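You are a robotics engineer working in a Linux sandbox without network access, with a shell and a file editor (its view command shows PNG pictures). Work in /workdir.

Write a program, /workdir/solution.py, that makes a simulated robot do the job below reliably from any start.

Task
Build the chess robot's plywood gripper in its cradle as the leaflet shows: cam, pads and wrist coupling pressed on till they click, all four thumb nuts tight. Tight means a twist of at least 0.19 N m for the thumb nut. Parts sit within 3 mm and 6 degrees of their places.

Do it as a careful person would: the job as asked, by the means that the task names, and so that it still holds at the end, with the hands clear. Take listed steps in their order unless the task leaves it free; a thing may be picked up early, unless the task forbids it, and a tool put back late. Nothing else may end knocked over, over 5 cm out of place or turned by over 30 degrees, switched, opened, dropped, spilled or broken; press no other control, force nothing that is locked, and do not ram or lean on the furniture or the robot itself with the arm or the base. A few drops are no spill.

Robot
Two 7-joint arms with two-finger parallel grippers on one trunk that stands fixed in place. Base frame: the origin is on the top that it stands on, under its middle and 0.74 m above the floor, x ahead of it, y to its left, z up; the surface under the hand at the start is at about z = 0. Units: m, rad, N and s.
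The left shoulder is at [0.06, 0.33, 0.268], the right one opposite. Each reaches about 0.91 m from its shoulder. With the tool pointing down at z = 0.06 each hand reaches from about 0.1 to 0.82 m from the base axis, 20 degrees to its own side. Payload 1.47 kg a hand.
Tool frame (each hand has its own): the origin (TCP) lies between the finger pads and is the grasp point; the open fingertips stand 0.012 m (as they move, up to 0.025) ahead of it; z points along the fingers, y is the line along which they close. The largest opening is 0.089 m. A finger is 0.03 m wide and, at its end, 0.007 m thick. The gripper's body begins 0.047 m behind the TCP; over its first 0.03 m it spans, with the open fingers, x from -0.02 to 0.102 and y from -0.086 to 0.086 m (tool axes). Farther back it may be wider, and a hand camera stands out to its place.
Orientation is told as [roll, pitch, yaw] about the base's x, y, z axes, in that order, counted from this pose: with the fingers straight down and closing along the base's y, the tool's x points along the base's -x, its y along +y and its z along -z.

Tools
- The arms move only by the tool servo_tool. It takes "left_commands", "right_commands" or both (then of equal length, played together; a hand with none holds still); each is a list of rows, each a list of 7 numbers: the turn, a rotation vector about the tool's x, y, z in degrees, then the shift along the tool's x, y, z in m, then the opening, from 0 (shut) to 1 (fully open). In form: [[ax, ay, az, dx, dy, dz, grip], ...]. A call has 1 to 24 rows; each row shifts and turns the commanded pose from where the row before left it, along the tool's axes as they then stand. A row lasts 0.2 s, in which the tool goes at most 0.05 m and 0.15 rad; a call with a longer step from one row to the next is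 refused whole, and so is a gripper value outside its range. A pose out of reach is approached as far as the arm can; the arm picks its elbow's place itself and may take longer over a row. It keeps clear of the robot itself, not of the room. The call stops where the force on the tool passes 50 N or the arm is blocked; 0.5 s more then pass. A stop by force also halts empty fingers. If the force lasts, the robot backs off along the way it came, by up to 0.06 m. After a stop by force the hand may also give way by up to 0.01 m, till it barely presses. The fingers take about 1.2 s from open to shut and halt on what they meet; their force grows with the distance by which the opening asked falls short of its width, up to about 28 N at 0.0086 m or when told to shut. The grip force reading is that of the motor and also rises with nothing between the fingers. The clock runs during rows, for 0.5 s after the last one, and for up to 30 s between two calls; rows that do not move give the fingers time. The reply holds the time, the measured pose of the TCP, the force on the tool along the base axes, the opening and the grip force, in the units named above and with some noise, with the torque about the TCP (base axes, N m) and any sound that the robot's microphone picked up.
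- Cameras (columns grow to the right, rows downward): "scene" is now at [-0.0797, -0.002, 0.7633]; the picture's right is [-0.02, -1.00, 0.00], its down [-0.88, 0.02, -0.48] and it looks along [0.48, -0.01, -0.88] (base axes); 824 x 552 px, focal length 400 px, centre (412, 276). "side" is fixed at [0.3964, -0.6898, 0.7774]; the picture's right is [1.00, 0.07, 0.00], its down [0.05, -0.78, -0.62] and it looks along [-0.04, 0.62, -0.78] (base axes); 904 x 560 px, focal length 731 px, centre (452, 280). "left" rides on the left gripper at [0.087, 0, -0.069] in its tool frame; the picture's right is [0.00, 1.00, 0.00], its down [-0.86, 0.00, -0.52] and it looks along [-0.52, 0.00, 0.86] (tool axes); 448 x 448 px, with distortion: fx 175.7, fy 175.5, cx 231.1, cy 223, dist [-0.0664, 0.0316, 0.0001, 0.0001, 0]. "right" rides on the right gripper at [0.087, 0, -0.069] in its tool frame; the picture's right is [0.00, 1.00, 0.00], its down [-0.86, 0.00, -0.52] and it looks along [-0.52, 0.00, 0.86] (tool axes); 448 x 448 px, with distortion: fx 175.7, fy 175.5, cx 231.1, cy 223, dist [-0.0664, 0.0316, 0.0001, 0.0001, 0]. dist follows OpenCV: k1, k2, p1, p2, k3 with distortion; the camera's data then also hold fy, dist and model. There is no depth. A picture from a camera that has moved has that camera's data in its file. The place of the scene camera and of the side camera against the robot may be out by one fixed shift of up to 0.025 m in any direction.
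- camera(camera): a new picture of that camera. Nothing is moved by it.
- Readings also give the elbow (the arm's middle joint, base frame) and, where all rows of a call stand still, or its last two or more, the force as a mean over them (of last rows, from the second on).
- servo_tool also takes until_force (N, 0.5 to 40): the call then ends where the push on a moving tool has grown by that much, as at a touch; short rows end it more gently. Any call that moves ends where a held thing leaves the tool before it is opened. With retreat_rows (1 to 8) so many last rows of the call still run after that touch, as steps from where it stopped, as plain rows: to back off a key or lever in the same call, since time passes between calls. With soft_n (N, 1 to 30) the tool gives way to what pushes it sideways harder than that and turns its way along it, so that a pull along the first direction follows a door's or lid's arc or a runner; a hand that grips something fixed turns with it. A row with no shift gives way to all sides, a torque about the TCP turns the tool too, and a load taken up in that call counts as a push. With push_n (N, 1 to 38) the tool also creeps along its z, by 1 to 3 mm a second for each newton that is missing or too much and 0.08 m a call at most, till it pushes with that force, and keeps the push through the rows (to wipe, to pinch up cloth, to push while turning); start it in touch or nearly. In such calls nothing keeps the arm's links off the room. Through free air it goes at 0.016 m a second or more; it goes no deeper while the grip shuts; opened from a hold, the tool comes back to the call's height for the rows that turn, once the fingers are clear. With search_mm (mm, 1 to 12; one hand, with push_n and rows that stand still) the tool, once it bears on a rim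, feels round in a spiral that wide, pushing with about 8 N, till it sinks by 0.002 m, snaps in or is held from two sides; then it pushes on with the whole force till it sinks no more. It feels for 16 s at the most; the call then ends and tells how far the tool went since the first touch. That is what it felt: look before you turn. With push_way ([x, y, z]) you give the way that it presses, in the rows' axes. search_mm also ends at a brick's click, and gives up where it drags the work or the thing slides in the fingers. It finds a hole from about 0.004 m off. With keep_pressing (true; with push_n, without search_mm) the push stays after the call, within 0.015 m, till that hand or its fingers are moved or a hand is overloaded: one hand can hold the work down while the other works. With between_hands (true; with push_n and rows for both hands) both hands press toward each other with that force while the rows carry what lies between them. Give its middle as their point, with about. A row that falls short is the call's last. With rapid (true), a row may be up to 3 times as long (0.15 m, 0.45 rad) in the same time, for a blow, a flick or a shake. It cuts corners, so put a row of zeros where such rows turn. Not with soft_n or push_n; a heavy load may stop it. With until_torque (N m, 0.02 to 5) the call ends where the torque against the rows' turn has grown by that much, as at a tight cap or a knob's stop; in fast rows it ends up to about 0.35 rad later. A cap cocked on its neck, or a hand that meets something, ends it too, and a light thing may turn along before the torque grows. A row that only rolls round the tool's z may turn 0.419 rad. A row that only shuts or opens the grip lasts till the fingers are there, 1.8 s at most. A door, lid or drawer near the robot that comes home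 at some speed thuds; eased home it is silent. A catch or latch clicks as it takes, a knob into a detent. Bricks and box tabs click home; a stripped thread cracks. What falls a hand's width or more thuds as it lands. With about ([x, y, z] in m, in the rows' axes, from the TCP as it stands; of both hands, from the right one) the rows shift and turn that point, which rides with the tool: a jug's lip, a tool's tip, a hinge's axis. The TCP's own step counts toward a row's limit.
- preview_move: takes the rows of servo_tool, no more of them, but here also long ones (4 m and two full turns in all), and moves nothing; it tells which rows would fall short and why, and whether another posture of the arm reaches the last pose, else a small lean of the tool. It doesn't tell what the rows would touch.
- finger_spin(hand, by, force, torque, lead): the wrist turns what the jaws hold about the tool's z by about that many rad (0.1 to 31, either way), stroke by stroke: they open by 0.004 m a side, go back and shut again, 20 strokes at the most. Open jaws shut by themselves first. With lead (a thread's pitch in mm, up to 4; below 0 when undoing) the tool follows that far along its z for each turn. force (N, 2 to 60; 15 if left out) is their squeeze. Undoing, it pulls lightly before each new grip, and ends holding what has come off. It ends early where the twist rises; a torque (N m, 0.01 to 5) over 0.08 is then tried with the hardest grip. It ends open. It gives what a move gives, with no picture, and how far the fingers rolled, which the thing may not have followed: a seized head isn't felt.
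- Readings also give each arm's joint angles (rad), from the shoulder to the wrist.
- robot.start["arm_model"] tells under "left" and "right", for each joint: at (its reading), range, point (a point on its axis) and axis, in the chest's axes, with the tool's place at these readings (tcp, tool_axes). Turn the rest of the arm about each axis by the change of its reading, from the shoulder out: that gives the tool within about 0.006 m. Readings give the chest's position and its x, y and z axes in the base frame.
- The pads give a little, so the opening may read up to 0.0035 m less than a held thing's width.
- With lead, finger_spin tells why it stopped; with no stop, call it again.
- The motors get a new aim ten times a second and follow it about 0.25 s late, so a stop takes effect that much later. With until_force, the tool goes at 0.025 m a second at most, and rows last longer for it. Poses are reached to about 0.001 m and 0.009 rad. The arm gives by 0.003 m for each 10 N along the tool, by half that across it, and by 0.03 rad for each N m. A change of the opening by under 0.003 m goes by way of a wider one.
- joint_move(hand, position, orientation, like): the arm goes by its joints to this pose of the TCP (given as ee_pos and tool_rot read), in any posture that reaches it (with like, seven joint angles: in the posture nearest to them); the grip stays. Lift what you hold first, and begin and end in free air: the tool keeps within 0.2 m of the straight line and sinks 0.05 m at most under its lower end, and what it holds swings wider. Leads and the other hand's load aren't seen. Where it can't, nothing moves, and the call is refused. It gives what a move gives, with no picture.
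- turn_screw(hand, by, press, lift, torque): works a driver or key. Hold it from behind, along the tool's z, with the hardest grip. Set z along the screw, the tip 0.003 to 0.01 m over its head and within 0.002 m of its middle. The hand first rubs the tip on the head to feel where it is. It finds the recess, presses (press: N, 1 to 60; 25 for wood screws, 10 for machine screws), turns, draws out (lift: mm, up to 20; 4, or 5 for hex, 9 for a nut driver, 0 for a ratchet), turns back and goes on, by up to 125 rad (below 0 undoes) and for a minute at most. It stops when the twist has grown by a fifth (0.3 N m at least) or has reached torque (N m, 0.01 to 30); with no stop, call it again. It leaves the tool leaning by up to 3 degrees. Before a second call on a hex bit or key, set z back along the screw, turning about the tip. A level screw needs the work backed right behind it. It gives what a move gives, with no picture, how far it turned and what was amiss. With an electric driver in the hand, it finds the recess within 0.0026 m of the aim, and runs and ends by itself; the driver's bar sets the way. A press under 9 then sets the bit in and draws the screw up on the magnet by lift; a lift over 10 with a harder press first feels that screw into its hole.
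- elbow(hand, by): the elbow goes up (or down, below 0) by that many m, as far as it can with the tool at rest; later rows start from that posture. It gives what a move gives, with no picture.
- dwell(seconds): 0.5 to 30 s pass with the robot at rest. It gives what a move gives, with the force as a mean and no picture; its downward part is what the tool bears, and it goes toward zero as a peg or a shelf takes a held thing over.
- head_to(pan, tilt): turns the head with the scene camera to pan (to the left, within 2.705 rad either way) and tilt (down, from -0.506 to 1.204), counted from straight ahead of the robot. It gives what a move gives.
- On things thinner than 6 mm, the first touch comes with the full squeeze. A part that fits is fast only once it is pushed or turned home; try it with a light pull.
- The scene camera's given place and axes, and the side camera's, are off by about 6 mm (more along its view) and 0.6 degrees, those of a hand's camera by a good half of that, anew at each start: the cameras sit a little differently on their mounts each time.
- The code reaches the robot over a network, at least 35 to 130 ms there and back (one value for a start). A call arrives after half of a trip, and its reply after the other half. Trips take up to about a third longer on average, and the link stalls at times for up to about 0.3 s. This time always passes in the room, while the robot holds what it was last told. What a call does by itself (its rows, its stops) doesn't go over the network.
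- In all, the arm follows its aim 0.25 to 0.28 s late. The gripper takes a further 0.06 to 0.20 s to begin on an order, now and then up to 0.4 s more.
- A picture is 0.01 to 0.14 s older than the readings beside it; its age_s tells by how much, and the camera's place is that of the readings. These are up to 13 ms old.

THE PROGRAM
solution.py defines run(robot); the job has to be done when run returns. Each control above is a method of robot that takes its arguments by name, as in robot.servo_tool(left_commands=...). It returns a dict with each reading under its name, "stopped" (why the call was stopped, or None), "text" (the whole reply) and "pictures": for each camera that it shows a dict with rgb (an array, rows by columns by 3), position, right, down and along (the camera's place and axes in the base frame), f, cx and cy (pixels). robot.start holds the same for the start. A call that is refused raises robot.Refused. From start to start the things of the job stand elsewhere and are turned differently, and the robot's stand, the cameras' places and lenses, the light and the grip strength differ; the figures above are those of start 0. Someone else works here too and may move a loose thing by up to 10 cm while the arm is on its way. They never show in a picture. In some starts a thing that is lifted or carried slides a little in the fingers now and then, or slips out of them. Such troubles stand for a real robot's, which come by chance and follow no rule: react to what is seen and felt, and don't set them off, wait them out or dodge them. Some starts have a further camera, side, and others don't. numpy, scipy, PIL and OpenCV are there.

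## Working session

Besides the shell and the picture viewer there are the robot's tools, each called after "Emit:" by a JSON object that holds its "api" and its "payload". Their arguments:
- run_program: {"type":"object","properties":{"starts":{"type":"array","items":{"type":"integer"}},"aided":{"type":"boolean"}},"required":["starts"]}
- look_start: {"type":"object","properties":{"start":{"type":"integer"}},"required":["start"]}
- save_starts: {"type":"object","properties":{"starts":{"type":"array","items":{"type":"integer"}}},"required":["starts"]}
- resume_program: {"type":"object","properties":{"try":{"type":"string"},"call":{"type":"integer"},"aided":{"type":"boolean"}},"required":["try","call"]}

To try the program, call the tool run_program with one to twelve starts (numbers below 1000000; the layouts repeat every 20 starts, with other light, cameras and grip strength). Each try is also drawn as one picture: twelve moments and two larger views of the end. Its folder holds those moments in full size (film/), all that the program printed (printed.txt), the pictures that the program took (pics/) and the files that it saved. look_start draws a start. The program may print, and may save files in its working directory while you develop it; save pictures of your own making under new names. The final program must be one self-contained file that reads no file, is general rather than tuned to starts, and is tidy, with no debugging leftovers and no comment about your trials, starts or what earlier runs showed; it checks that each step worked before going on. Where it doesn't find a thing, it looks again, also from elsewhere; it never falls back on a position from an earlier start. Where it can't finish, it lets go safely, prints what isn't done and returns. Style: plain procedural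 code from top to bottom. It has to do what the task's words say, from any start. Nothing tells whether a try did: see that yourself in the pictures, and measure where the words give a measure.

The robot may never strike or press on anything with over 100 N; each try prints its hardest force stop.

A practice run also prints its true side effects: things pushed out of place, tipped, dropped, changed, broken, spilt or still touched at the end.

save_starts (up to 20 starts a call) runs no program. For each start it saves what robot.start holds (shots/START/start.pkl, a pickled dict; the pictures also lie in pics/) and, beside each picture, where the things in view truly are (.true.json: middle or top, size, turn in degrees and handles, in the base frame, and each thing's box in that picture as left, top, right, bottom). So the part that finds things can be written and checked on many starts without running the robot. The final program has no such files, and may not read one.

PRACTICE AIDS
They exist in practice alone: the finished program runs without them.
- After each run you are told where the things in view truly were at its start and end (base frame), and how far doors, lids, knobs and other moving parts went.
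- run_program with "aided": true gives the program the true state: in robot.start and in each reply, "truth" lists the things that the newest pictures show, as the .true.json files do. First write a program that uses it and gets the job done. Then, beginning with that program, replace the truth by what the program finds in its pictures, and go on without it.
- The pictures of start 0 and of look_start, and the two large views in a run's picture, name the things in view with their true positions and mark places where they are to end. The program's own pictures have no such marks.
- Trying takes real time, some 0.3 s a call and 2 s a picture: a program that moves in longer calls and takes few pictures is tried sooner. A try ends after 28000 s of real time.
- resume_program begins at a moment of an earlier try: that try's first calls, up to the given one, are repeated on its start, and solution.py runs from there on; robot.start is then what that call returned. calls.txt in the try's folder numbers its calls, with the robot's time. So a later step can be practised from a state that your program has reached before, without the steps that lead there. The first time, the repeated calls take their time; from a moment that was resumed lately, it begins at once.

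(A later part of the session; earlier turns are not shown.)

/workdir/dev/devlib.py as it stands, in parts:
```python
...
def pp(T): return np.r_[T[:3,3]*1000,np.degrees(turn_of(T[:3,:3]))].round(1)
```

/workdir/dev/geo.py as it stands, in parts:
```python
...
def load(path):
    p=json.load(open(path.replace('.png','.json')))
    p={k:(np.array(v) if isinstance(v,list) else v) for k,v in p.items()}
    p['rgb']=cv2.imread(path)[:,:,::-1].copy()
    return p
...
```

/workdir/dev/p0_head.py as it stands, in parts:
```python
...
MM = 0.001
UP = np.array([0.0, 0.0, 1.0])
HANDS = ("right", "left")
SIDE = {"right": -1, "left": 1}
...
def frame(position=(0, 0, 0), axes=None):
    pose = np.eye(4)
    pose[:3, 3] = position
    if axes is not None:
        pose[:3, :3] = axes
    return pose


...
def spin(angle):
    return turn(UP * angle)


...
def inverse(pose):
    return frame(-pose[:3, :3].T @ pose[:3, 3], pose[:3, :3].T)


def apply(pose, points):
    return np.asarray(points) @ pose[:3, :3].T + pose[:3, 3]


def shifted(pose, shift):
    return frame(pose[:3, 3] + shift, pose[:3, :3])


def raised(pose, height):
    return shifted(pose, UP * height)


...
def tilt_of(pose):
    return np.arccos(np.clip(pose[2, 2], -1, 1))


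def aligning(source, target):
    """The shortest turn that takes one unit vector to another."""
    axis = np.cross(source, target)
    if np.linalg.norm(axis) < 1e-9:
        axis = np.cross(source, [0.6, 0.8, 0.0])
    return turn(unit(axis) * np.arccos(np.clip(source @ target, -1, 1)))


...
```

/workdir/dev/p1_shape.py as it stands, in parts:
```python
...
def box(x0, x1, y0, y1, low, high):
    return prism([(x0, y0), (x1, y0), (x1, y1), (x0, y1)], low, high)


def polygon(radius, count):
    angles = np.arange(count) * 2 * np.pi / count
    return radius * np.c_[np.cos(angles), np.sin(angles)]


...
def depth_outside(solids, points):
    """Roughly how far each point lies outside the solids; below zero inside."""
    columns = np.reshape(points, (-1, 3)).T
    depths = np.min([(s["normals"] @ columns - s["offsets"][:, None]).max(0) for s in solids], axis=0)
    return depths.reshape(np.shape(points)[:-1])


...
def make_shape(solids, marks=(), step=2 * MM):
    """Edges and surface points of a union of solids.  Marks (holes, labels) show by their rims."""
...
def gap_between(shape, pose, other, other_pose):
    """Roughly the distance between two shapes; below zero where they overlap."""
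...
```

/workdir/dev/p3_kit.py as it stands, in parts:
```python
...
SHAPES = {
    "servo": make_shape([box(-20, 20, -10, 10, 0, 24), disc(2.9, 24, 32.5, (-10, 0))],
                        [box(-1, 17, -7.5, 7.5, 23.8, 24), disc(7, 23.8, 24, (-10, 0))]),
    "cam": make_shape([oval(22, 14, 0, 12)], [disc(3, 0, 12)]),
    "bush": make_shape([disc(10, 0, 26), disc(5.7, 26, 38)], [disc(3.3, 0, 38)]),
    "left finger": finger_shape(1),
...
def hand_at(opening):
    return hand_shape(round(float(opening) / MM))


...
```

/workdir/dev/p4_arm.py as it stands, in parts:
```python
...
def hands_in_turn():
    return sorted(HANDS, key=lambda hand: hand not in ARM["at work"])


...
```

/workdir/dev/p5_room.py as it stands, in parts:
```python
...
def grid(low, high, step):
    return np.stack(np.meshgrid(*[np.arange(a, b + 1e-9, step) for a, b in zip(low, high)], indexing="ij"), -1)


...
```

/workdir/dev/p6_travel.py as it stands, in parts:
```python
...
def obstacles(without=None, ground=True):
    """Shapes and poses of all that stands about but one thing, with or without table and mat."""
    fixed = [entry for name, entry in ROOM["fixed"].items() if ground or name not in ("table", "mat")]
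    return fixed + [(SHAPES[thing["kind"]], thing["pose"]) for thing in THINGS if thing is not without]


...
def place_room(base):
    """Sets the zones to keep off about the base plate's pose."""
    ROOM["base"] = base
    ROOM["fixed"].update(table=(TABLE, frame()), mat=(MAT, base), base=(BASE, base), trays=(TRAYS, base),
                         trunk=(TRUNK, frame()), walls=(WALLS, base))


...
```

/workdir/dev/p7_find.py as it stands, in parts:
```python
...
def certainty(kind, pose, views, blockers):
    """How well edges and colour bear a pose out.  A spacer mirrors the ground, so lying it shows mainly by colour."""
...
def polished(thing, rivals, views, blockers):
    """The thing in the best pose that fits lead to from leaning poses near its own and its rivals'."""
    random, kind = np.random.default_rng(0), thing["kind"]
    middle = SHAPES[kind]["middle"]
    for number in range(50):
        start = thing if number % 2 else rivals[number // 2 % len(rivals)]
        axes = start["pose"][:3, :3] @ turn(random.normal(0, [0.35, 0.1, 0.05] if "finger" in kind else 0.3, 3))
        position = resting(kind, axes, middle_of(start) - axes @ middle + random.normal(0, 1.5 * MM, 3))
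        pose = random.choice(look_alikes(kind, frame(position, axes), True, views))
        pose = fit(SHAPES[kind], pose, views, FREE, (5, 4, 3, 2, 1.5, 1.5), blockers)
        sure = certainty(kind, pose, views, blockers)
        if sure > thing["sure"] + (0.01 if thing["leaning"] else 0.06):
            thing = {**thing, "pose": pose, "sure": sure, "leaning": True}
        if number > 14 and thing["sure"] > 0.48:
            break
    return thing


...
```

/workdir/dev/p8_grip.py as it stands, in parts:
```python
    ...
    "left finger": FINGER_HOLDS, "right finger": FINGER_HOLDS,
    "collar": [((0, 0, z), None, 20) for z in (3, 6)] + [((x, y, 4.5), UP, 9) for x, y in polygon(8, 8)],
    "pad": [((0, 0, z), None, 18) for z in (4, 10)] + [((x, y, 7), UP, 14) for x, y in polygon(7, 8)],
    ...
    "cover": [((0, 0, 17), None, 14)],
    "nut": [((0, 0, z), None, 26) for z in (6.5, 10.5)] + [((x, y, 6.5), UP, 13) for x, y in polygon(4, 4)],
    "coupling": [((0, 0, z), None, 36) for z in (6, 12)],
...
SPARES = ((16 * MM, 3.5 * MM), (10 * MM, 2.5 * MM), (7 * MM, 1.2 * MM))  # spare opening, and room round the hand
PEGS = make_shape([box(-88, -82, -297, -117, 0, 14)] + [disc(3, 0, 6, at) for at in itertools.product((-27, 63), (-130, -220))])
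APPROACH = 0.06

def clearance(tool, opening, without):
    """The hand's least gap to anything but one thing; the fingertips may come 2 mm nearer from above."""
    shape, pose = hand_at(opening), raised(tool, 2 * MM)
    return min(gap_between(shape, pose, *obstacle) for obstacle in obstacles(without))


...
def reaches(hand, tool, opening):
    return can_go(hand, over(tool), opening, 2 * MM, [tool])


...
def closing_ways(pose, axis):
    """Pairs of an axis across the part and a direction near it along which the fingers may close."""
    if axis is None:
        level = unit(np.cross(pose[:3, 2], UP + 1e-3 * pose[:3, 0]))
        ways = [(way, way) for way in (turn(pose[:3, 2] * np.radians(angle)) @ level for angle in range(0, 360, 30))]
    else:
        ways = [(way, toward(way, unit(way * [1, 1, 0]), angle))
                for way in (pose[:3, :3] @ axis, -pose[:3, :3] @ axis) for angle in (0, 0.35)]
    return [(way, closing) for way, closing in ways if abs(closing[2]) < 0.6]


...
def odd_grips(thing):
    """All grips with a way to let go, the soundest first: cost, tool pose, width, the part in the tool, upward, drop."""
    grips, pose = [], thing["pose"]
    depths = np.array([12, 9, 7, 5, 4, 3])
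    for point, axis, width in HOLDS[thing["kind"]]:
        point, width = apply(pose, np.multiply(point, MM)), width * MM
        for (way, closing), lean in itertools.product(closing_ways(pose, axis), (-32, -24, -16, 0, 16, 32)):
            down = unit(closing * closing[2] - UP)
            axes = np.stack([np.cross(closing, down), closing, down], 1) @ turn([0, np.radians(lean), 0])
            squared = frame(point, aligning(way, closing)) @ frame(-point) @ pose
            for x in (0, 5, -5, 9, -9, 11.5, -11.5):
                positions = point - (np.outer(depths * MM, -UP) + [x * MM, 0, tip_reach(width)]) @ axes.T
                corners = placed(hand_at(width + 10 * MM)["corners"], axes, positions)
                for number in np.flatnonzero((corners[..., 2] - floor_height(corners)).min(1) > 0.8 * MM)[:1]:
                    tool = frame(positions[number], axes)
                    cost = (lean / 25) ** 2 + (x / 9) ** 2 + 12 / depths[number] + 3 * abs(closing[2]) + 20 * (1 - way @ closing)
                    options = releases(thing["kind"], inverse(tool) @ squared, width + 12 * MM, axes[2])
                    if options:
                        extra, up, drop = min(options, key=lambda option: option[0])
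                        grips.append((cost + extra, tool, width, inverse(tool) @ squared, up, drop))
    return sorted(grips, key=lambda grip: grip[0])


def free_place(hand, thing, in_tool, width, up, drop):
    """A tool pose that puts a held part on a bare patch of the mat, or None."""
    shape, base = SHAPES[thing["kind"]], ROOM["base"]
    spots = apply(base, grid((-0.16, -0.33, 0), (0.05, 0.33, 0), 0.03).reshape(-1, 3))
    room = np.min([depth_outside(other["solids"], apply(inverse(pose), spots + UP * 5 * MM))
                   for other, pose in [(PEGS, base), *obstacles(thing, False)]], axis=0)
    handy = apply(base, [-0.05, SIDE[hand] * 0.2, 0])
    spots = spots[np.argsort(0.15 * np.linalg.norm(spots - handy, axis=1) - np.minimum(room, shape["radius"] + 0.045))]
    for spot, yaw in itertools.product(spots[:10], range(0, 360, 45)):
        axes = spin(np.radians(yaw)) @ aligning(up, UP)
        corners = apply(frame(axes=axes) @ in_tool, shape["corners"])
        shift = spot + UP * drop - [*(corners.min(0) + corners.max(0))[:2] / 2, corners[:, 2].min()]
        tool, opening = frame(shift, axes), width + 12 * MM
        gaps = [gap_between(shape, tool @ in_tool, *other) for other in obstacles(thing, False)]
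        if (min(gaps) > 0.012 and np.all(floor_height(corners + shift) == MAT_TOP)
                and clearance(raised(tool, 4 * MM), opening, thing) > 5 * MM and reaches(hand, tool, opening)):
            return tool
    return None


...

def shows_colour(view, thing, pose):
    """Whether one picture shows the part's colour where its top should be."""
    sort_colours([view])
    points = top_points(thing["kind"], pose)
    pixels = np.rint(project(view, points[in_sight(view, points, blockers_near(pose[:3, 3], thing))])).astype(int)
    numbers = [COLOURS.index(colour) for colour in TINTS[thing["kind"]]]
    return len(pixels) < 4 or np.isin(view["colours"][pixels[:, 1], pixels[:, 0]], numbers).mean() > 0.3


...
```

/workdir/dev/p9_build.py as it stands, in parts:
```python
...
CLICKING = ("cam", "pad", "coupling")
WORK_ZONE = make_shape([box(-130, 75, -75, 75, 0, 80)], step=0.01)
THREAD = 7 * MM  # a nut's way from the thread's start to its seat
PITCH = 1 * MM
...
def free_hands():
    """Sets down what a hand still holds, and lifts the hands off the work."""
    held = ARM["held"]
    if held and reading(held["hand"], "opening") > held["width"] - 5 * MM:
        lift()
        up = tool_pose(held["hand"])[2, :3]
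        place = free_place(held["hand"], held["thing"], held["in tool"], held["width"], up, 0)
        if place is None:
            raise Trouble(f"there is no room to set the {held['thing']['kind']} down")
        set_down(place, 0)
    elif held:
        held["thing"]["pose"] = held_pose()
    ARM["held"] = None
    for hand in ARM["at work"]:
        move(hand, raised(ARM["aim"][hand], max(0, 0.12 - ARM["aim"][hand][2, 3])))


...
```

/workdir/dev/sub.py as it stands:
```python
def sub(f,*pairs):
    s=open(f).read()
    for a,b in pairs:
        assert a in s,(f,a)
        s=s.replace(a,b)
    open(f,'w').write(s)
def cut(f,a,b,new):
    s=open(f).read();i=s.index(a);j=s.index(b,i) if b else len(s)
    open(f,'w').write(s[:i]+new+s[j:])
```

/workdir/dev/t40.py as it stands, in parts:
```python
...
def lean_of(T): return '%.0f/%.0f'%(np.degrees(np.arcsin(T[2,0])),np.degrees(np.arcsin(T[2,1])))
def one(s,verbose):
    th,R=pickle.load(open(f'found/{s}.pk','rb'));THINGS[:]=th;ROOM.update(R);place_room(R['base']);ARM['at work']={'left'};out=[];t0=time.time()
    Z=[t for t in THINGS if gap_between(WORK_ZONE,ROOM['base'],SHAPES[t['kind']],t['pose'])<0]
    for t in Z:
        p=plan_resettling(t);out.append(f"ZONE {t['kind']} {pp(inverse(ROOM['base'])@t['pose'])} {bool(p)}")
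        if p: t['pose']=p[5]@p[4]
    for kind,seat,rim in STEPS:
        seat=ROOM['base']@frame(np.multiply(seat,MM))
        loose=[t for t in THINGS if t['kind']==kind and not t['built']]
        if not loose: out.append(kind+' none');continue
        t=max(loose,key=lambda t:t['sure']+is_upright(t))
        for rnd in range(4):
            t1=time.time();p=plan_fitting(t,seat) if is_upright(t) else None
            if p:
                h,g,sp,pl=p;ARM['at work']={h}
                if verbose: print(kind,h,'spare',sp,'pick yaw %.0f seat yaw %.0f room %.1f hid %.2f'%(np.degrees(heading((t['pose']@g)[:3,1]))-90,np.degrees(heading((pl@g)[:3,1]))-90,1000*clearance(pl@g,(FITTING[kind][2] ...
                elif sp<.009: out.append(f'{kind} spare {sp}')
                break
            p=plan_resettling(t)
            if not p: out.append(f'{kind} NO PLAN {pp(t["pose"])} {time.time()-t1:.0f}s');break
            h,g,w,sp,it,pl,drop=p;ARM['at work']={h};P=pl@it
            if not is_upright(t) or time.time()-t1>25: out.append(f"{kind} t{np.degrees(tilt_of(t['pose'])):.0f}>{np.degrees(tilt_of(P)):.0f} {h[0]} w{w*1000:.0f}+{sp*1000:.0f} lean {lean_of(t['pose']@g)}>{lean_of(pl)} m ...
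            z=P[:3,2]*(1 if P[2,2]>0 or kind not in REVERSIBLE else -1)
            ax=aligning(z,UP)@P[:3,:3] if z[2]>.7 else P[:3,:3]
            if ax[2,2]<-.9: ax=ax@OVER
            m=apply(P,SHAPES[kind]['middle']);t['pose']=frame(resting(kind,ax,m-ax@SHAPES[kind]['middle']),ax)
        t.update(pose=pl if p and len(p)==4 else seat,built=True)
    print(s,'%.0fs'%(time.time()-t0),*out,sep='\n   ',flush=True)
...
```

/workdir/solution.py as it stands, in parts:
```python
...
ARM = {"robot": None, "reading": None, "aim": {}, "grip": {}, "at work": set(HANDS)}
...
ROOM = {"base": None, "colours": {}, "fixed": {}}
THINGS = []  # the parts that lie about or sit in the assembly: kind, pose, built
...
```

```bash
cd /workdir/dev; python - <<'E'
from sub import *
cut('p8_grip.py','def free_place','def shows_colour','''def room_map(thing):
    """For the mat's points in steps of 4 mm, the distance to the next other thing, peg or rim."""
    points = grid((-0.2, -0.38, 0.004), (0.1, 0.38, 0.004), 4 * MM)[:, :, 0]
    rim = np.minimum(0.15 - np.abs(points[..., 0] + 0.05), 0.38 - np.abs(points[..., 1]))
    others = [(PEGS, ROOM["base"]), (WORK_ZONE, ROOM["base"]), *obstacles(thing, False)]
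    return np.min([rim, *(depth_outside(shape["solids"], apply(inverse(pose) @ ROOM["base"], points))
                          for shape, pose in others)], axis=0)


def free_place(hand, thing, in_tool, width, up, drop, room):
    """A tool pose that puts a held part on a bare patch of the mat, or None."""
    shape, base, options = SHAPES[thing["kind"]], ROOM["base"], []
    spots = grid((-0.17, -0.34, 0), (0.07, 0.34, 0), 0.02).reshape(-1, 3)
    for yaw in np.radians(range(0, 360, 30)):
        turned = frame(axes=spin(yaw) @ aligning(up, UP))
        points = apply(turned @ in_tool, shape["corners"])
        shift = UP * drop - [*(points.min(0) + points.max(0))[:2] / 2, points[:, 2].min()]
        cells = np.rint(((points[::3] + shift + spots[:, None])[..., :2] + [0.2, 0.38]) / (4 * MM)).astype(int)
        gaps = room.take(np.ravel_multi_index(cells.T, room.shape, mode="clip")).min(0)
        costs = 0.12 * np.linalg.norm(spots - [-0.05, SIDE[hand] * 0.2, 0], axis=1) - np.minimum(gaps, 0.04)
        options += [(costs[number], base @ shifted(turned, spots[number] + shift))
                    for number in np.argsort(costs)[:12:2] if gaps[number] > 8 * MM]
    for _, tool in sorted(options, key=lambda option: option[0]):
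        if clearance(raised(tool, 4 * MM), width + 12 * MM, thing) > 5 * MM and reaches(hand, tool, width + 12 * MM):
            return tool
    return None


def plan_resettling(thing):
    """Hand, grip, width and spare opening to take a part as it lies, and how and where to set it down, or None."""
    room = room_map(thing)
    options = [(grip[0] + 4 * number, *SPARES[number], *grip[1:]) for grip in odd_grips(thing) for number in range(3)]
    for _, spare, margin, tool, width, in_tool, up, drop in sorted(options, key=lambda option: option[0])[:4000]:
        if (clearance(tool, width + spare, thing) > min(margin, 2.5 * MM)
                and gap_between(hand_at(width + spare), tool, SHAPES[thing["kind"]], thing["pose"]) > 1.5 * MM):
            for hand in hands_in_turn():
                if reaches(hand, tool, width + spare):
                    place = free_place(hand, thing, in_tool, width, up, drop, room)
                    if place is not None:
                        return hand, inverse(thing["pose"]) @ tool, width, spare, in_tool, place, drop
    return None


''')
sub('p8_grip.py',('polygon(8, 8)','polygon(9.3, 8)'),('for angle in range(0, 360, 30))]','for angle in range(0, 360, 15))]'),
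  ('(0, 5, -5, 9, -9, 11.5, -11.5)','(0, 2.5, -2.5, 6, -6, 9, -9, 11.5, -11.5)'),
  ('APPROACH =','WORK_ZONE = make_shape([box(-130, 75, -75, 75, 0, 80)], step=0.01)\nAPPROACH ='))
sub('p9_build.py',('WORK_ZONE = make_shape([box(-130, 75, -75, 75, 0, 80)], step=0.01)\n',''),('held["width"], up, 0)','held["width"], up, 0, room_map(held["thing"]))'))
sub('p7_find.py',('''        sure = certainty(kind, pose, views, blockers)
        found.append''','''        if kind in ROUND and tilt_of(pose) < 0.01:
            pose = frame(pose[:3, 3], ROOM["base"][:3, :3])
        sure = certainty(kind, pose, views, blockers)
        found.append'''),('LABEL =','ROUND = ("bush", "collar", "pad", "spacer", "nut", "coupling")\nLABEL ='))
sub('t40.py',("THINGS[:]=th;","THINGS[:]=th;[t.update(pose=frame(t['pose'][:3,3],R['base'][:3,:3])) for t in th if t['kind'] in ROUND and tilt_of(t['pose'])<.01];"))
E
cat > t41.py <<'E'
from t40 import *
for s,kind in ((30,'bush'),(18,'nut')):
    th,R=pickle.load(open(f'found/{s}.pk','rb'));THINGS[:]=th;ROOM.update(R);place_room(R['base']);ARM['at work']={'left'}
    t=max([t for t in th if t['kind']==kind],key=lambda t:tilt_of(t['pose']))
    t['pose']=shifted(t['pose'],[.35-t['pose'][0,3],.2-t['pose'][1,3],.014]);G=odd_grips(t);print(len(G),pp(t['pose']))
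    for c,tool,w,it,up,drop in G[:4]: print(round(c,1),lean_of(tool),up.round(2),drop,clearance(tool,w+.016,t),gap_between(hand_at(w+.016),tool,SHAPES[kind],t['pose']),[(reaches(h,tool,w+.016),free_place(h,t,it,w,up,drop,room_map(t)) is not None) for h in HANDS])
E
OMP_NUM_THREADS=1 python t41.py
```

```text
232 [350.  200.   23.9  67.5 -72.  -72. ]
4.9 -16/0 [ 0.96  0.   -0.28] 0.0 0.0035353419002279174 0.008000004999998617 [(True, True), (False, True)]
5.3 -16/0 [ 0.96  0.   -0.28] 0.0005679608712115627 0.004224434704684851 0.007999417123940708 [(True, True), (False, True)]
5.6 -16/0 [ 0.96  0.   -0.28] 0.0 0.0038075103387126136 0.008000004999998589 [(True, True), (False, True)]
5.7 -24/0 [ 0.91  0.   -0.41] 0.0 0.003707282052904829 0.008000004999998617 [(True, True), (False, True)]
504 [ 350.   200.    27.  -177.    32.6   -0. ]
42.4 -0/-0 [-0. -0. -1.] 0.0 0.004313984248234638 0.008227405081714503 [(True, True), (True, True)]
42.4 -0/0 [-0.  0. -1.] 0.0 0.004313984248234638 0.008227405081714505 [(True, True), (True, True)]
42.4 -0/0 [-0.  0. -1.] 0.0 0.004313984322282877 0.008227406483386178 [(True, True), (True, True)]
42.4 0/-0 [ 0. -0. -1.] 0.0 0.004313984322282877 0.008227406483386176 [(True, True), (True, True)]
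```

```bash
cd /workdir/dev; sed -i 's/for z in (6.5, 10.5)\] + /for z in (4.7, 8, 11)] + /' p8_grip.py; export OMP_NUM_THREADS=1;  timeout 570 python t40.py 22 23 24 25 20 21 > /tmp/c.txt 2>&1 & timeout 570 python t40.py 30 34 35 37 18 39; wait; cat /tmp/c.txt
```

```text
30
   115s
   ZONE spacer [-23.4 -77.8  -0.    0.    0.    0. ] True
   bush t90>0 r w20+7 lean -16/0>74/0 mid[-6  0 22] drop0.0 1s
   spacer t90>0 l w14+16 lean -16/0>74/-0 mid[-1  0 24] drop0.0 1s
   nut t0>0 l w26+16 lean -24/0>-24/-0 mid[ 4  0 24] drop0.0 26s
   nut t37>0 l w26+16 lean 16/-0>-21/-0 mid[ 8  0 24] drop0.0 2s
   coupling t0>0 r w36+16 lean 16/0>16/-0 mid[-1  0 20] drop0.0 44s
34
   161s
   bush t0>0 l w20+16 lean -24/-0>-24/0 mid[ 0  0 13] drop0.0 44s
   left finger t9>0 l w34+16 lean -16/0>-7/0 mid[25  2 13] drop0.1 2s
   collar t89>90 r w9+16 lean -0/0>-0/-0 mid[-13   0  31] drop0.0 5s
   collar t90>15 l w20+16 lean -0/-0>75/0 mid[-11   0  16] drop1.1 7s
   coupling t0>0 l w36+16 lean 16/-0>16/0 mid[-1  0 20] drop0.0 65s
35
   134s
   ZONE left finger [-144.5  -30.    -0.1   -0.     0.   -76.3] False
   left finger NO PLAN [276.1  46.8  14.   -0.   -0.  -76.2] 36s
37
   78s
   ZONE nut [-91.8  20.4  -0.    0.    0.    0. ] True
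   right finger t19>0 l w14+16 lean -0/18>6/-0 mid[-8 -1 16] drop0.0 7s
   coupling t30>0 l w36+16 lean -16/-0>14/0 mid[-3  0 18] drop0.1 7s
22
   157s
   servo spare 0.007
   cam t36>15 r w44+16 lean 0/0>-21/0 mid[10  0 12] drop3.0 3s
   left finger t9>0 r w34+16 lean -16/0>-7/-0 mid[27  2 12] drop0.0 3s
   collar t89>30 r w20+16 lean -0/0>59/-0 mid[-10   0  18] drop0.0 2s
   spacer t0>0 r w14+16 lean 16/-0>16/-0 mid[ 0  0 12] drop0.0 64s
   spacer t39>0 r w14+16 lean -0/-0>-39/-0 mid[ 9  0 30] drop0.0 3s
   nut t180>90 r w26+16 lean -16/0>74/0 mid[-2  0 23] drop1.4 4s
   nut t90>15 r w26+16 lean 0/-0>75/0 mid[-10   0  13] drop0.7 4s
   nut t180>180 l w26+16 lean 32/-0>32/-0 mid[-10   0  21] drop0.2 40s
   nut t37>0 r w26+7 lean -16/0>21/-0 mid[ 1  0 26] drop0.0 5s
23
   49s
   ZONE nut [-101.7   70.3   -0.     0.     0.     0. ] True
   collar NO PLAN [526.5 197.9   8.3  48.2  75.1  12.4] 5s
   spacer t90>180 r w14+16 lean -24/-0>66/-0 mid[-1  0 25] drop0.0 2s
```

```bash
cd /workdir; ls dev; wc -l dev/p*.py dev/x_util.py
```

```text
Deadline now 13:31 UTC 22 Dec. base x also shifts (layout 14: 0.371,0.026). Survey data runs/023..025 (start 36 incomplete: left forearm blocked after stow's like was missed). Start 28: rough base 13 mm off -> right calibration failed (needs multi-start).
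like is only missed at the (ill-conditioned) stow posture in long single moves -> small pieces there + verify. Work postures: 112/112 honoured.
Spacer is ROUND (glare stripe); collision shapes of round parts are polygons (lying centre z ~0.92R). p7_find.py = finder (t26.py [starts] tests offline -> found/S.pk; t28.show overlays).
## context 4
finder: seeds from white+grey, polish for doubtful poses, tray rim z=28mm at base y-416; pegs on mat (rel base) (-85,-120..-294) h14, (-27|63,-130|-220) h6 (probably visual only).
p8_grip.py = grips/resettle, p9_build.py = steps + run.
all26.sh
base0.py
cal0.py
calib.pkl
devlib.py
e1.py
e10.py
e2.py
e3.py
e4.py
e5.py
e6.py
e7.py
e8.py
e9.py
found
geo.py
m003.npy
m004L.npy
mk.sh
p0_head.py
p1_shape.py
p2_fit.py
p3_kit.py
p4_arm.py
p5_room.py
p6_travel.py
p7_find.py
p8_grip.py
p9_build.py
sub.py
t1.py
t10.py
t11.py
t12.py
t13.py
t14.py
t15.py
t16.py
t17.py
t18.py
t19.py
t2.py
t20.py
t21.py
t22.py
t23.py
t24.py
t25.py
t26.py
t27.py
t28.py
t29.py
t3.py
t30.py
t31.py
t32.py
t33.py
t34.py
t35.py
t36.py
t4.py
t40.py
t41.py
t5.py
t6.py
t7.py
t8.py
t9.py
x_phys.py
x_util.py
   99 dev/p0_head.py
  111 dev/p1_shape.py
  135 dev/p2_fit.py
   80 dev/p3_kit.py
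  113 dev/p4_arm.py
  148 dev/p5_room.py
  219 dev/p6_travel.py
  255 dev/p7_find.py
  257 dev/p8_grip.py
  202 dev/p9_build.py
   27 dev/x_util.py
 1646 total
```

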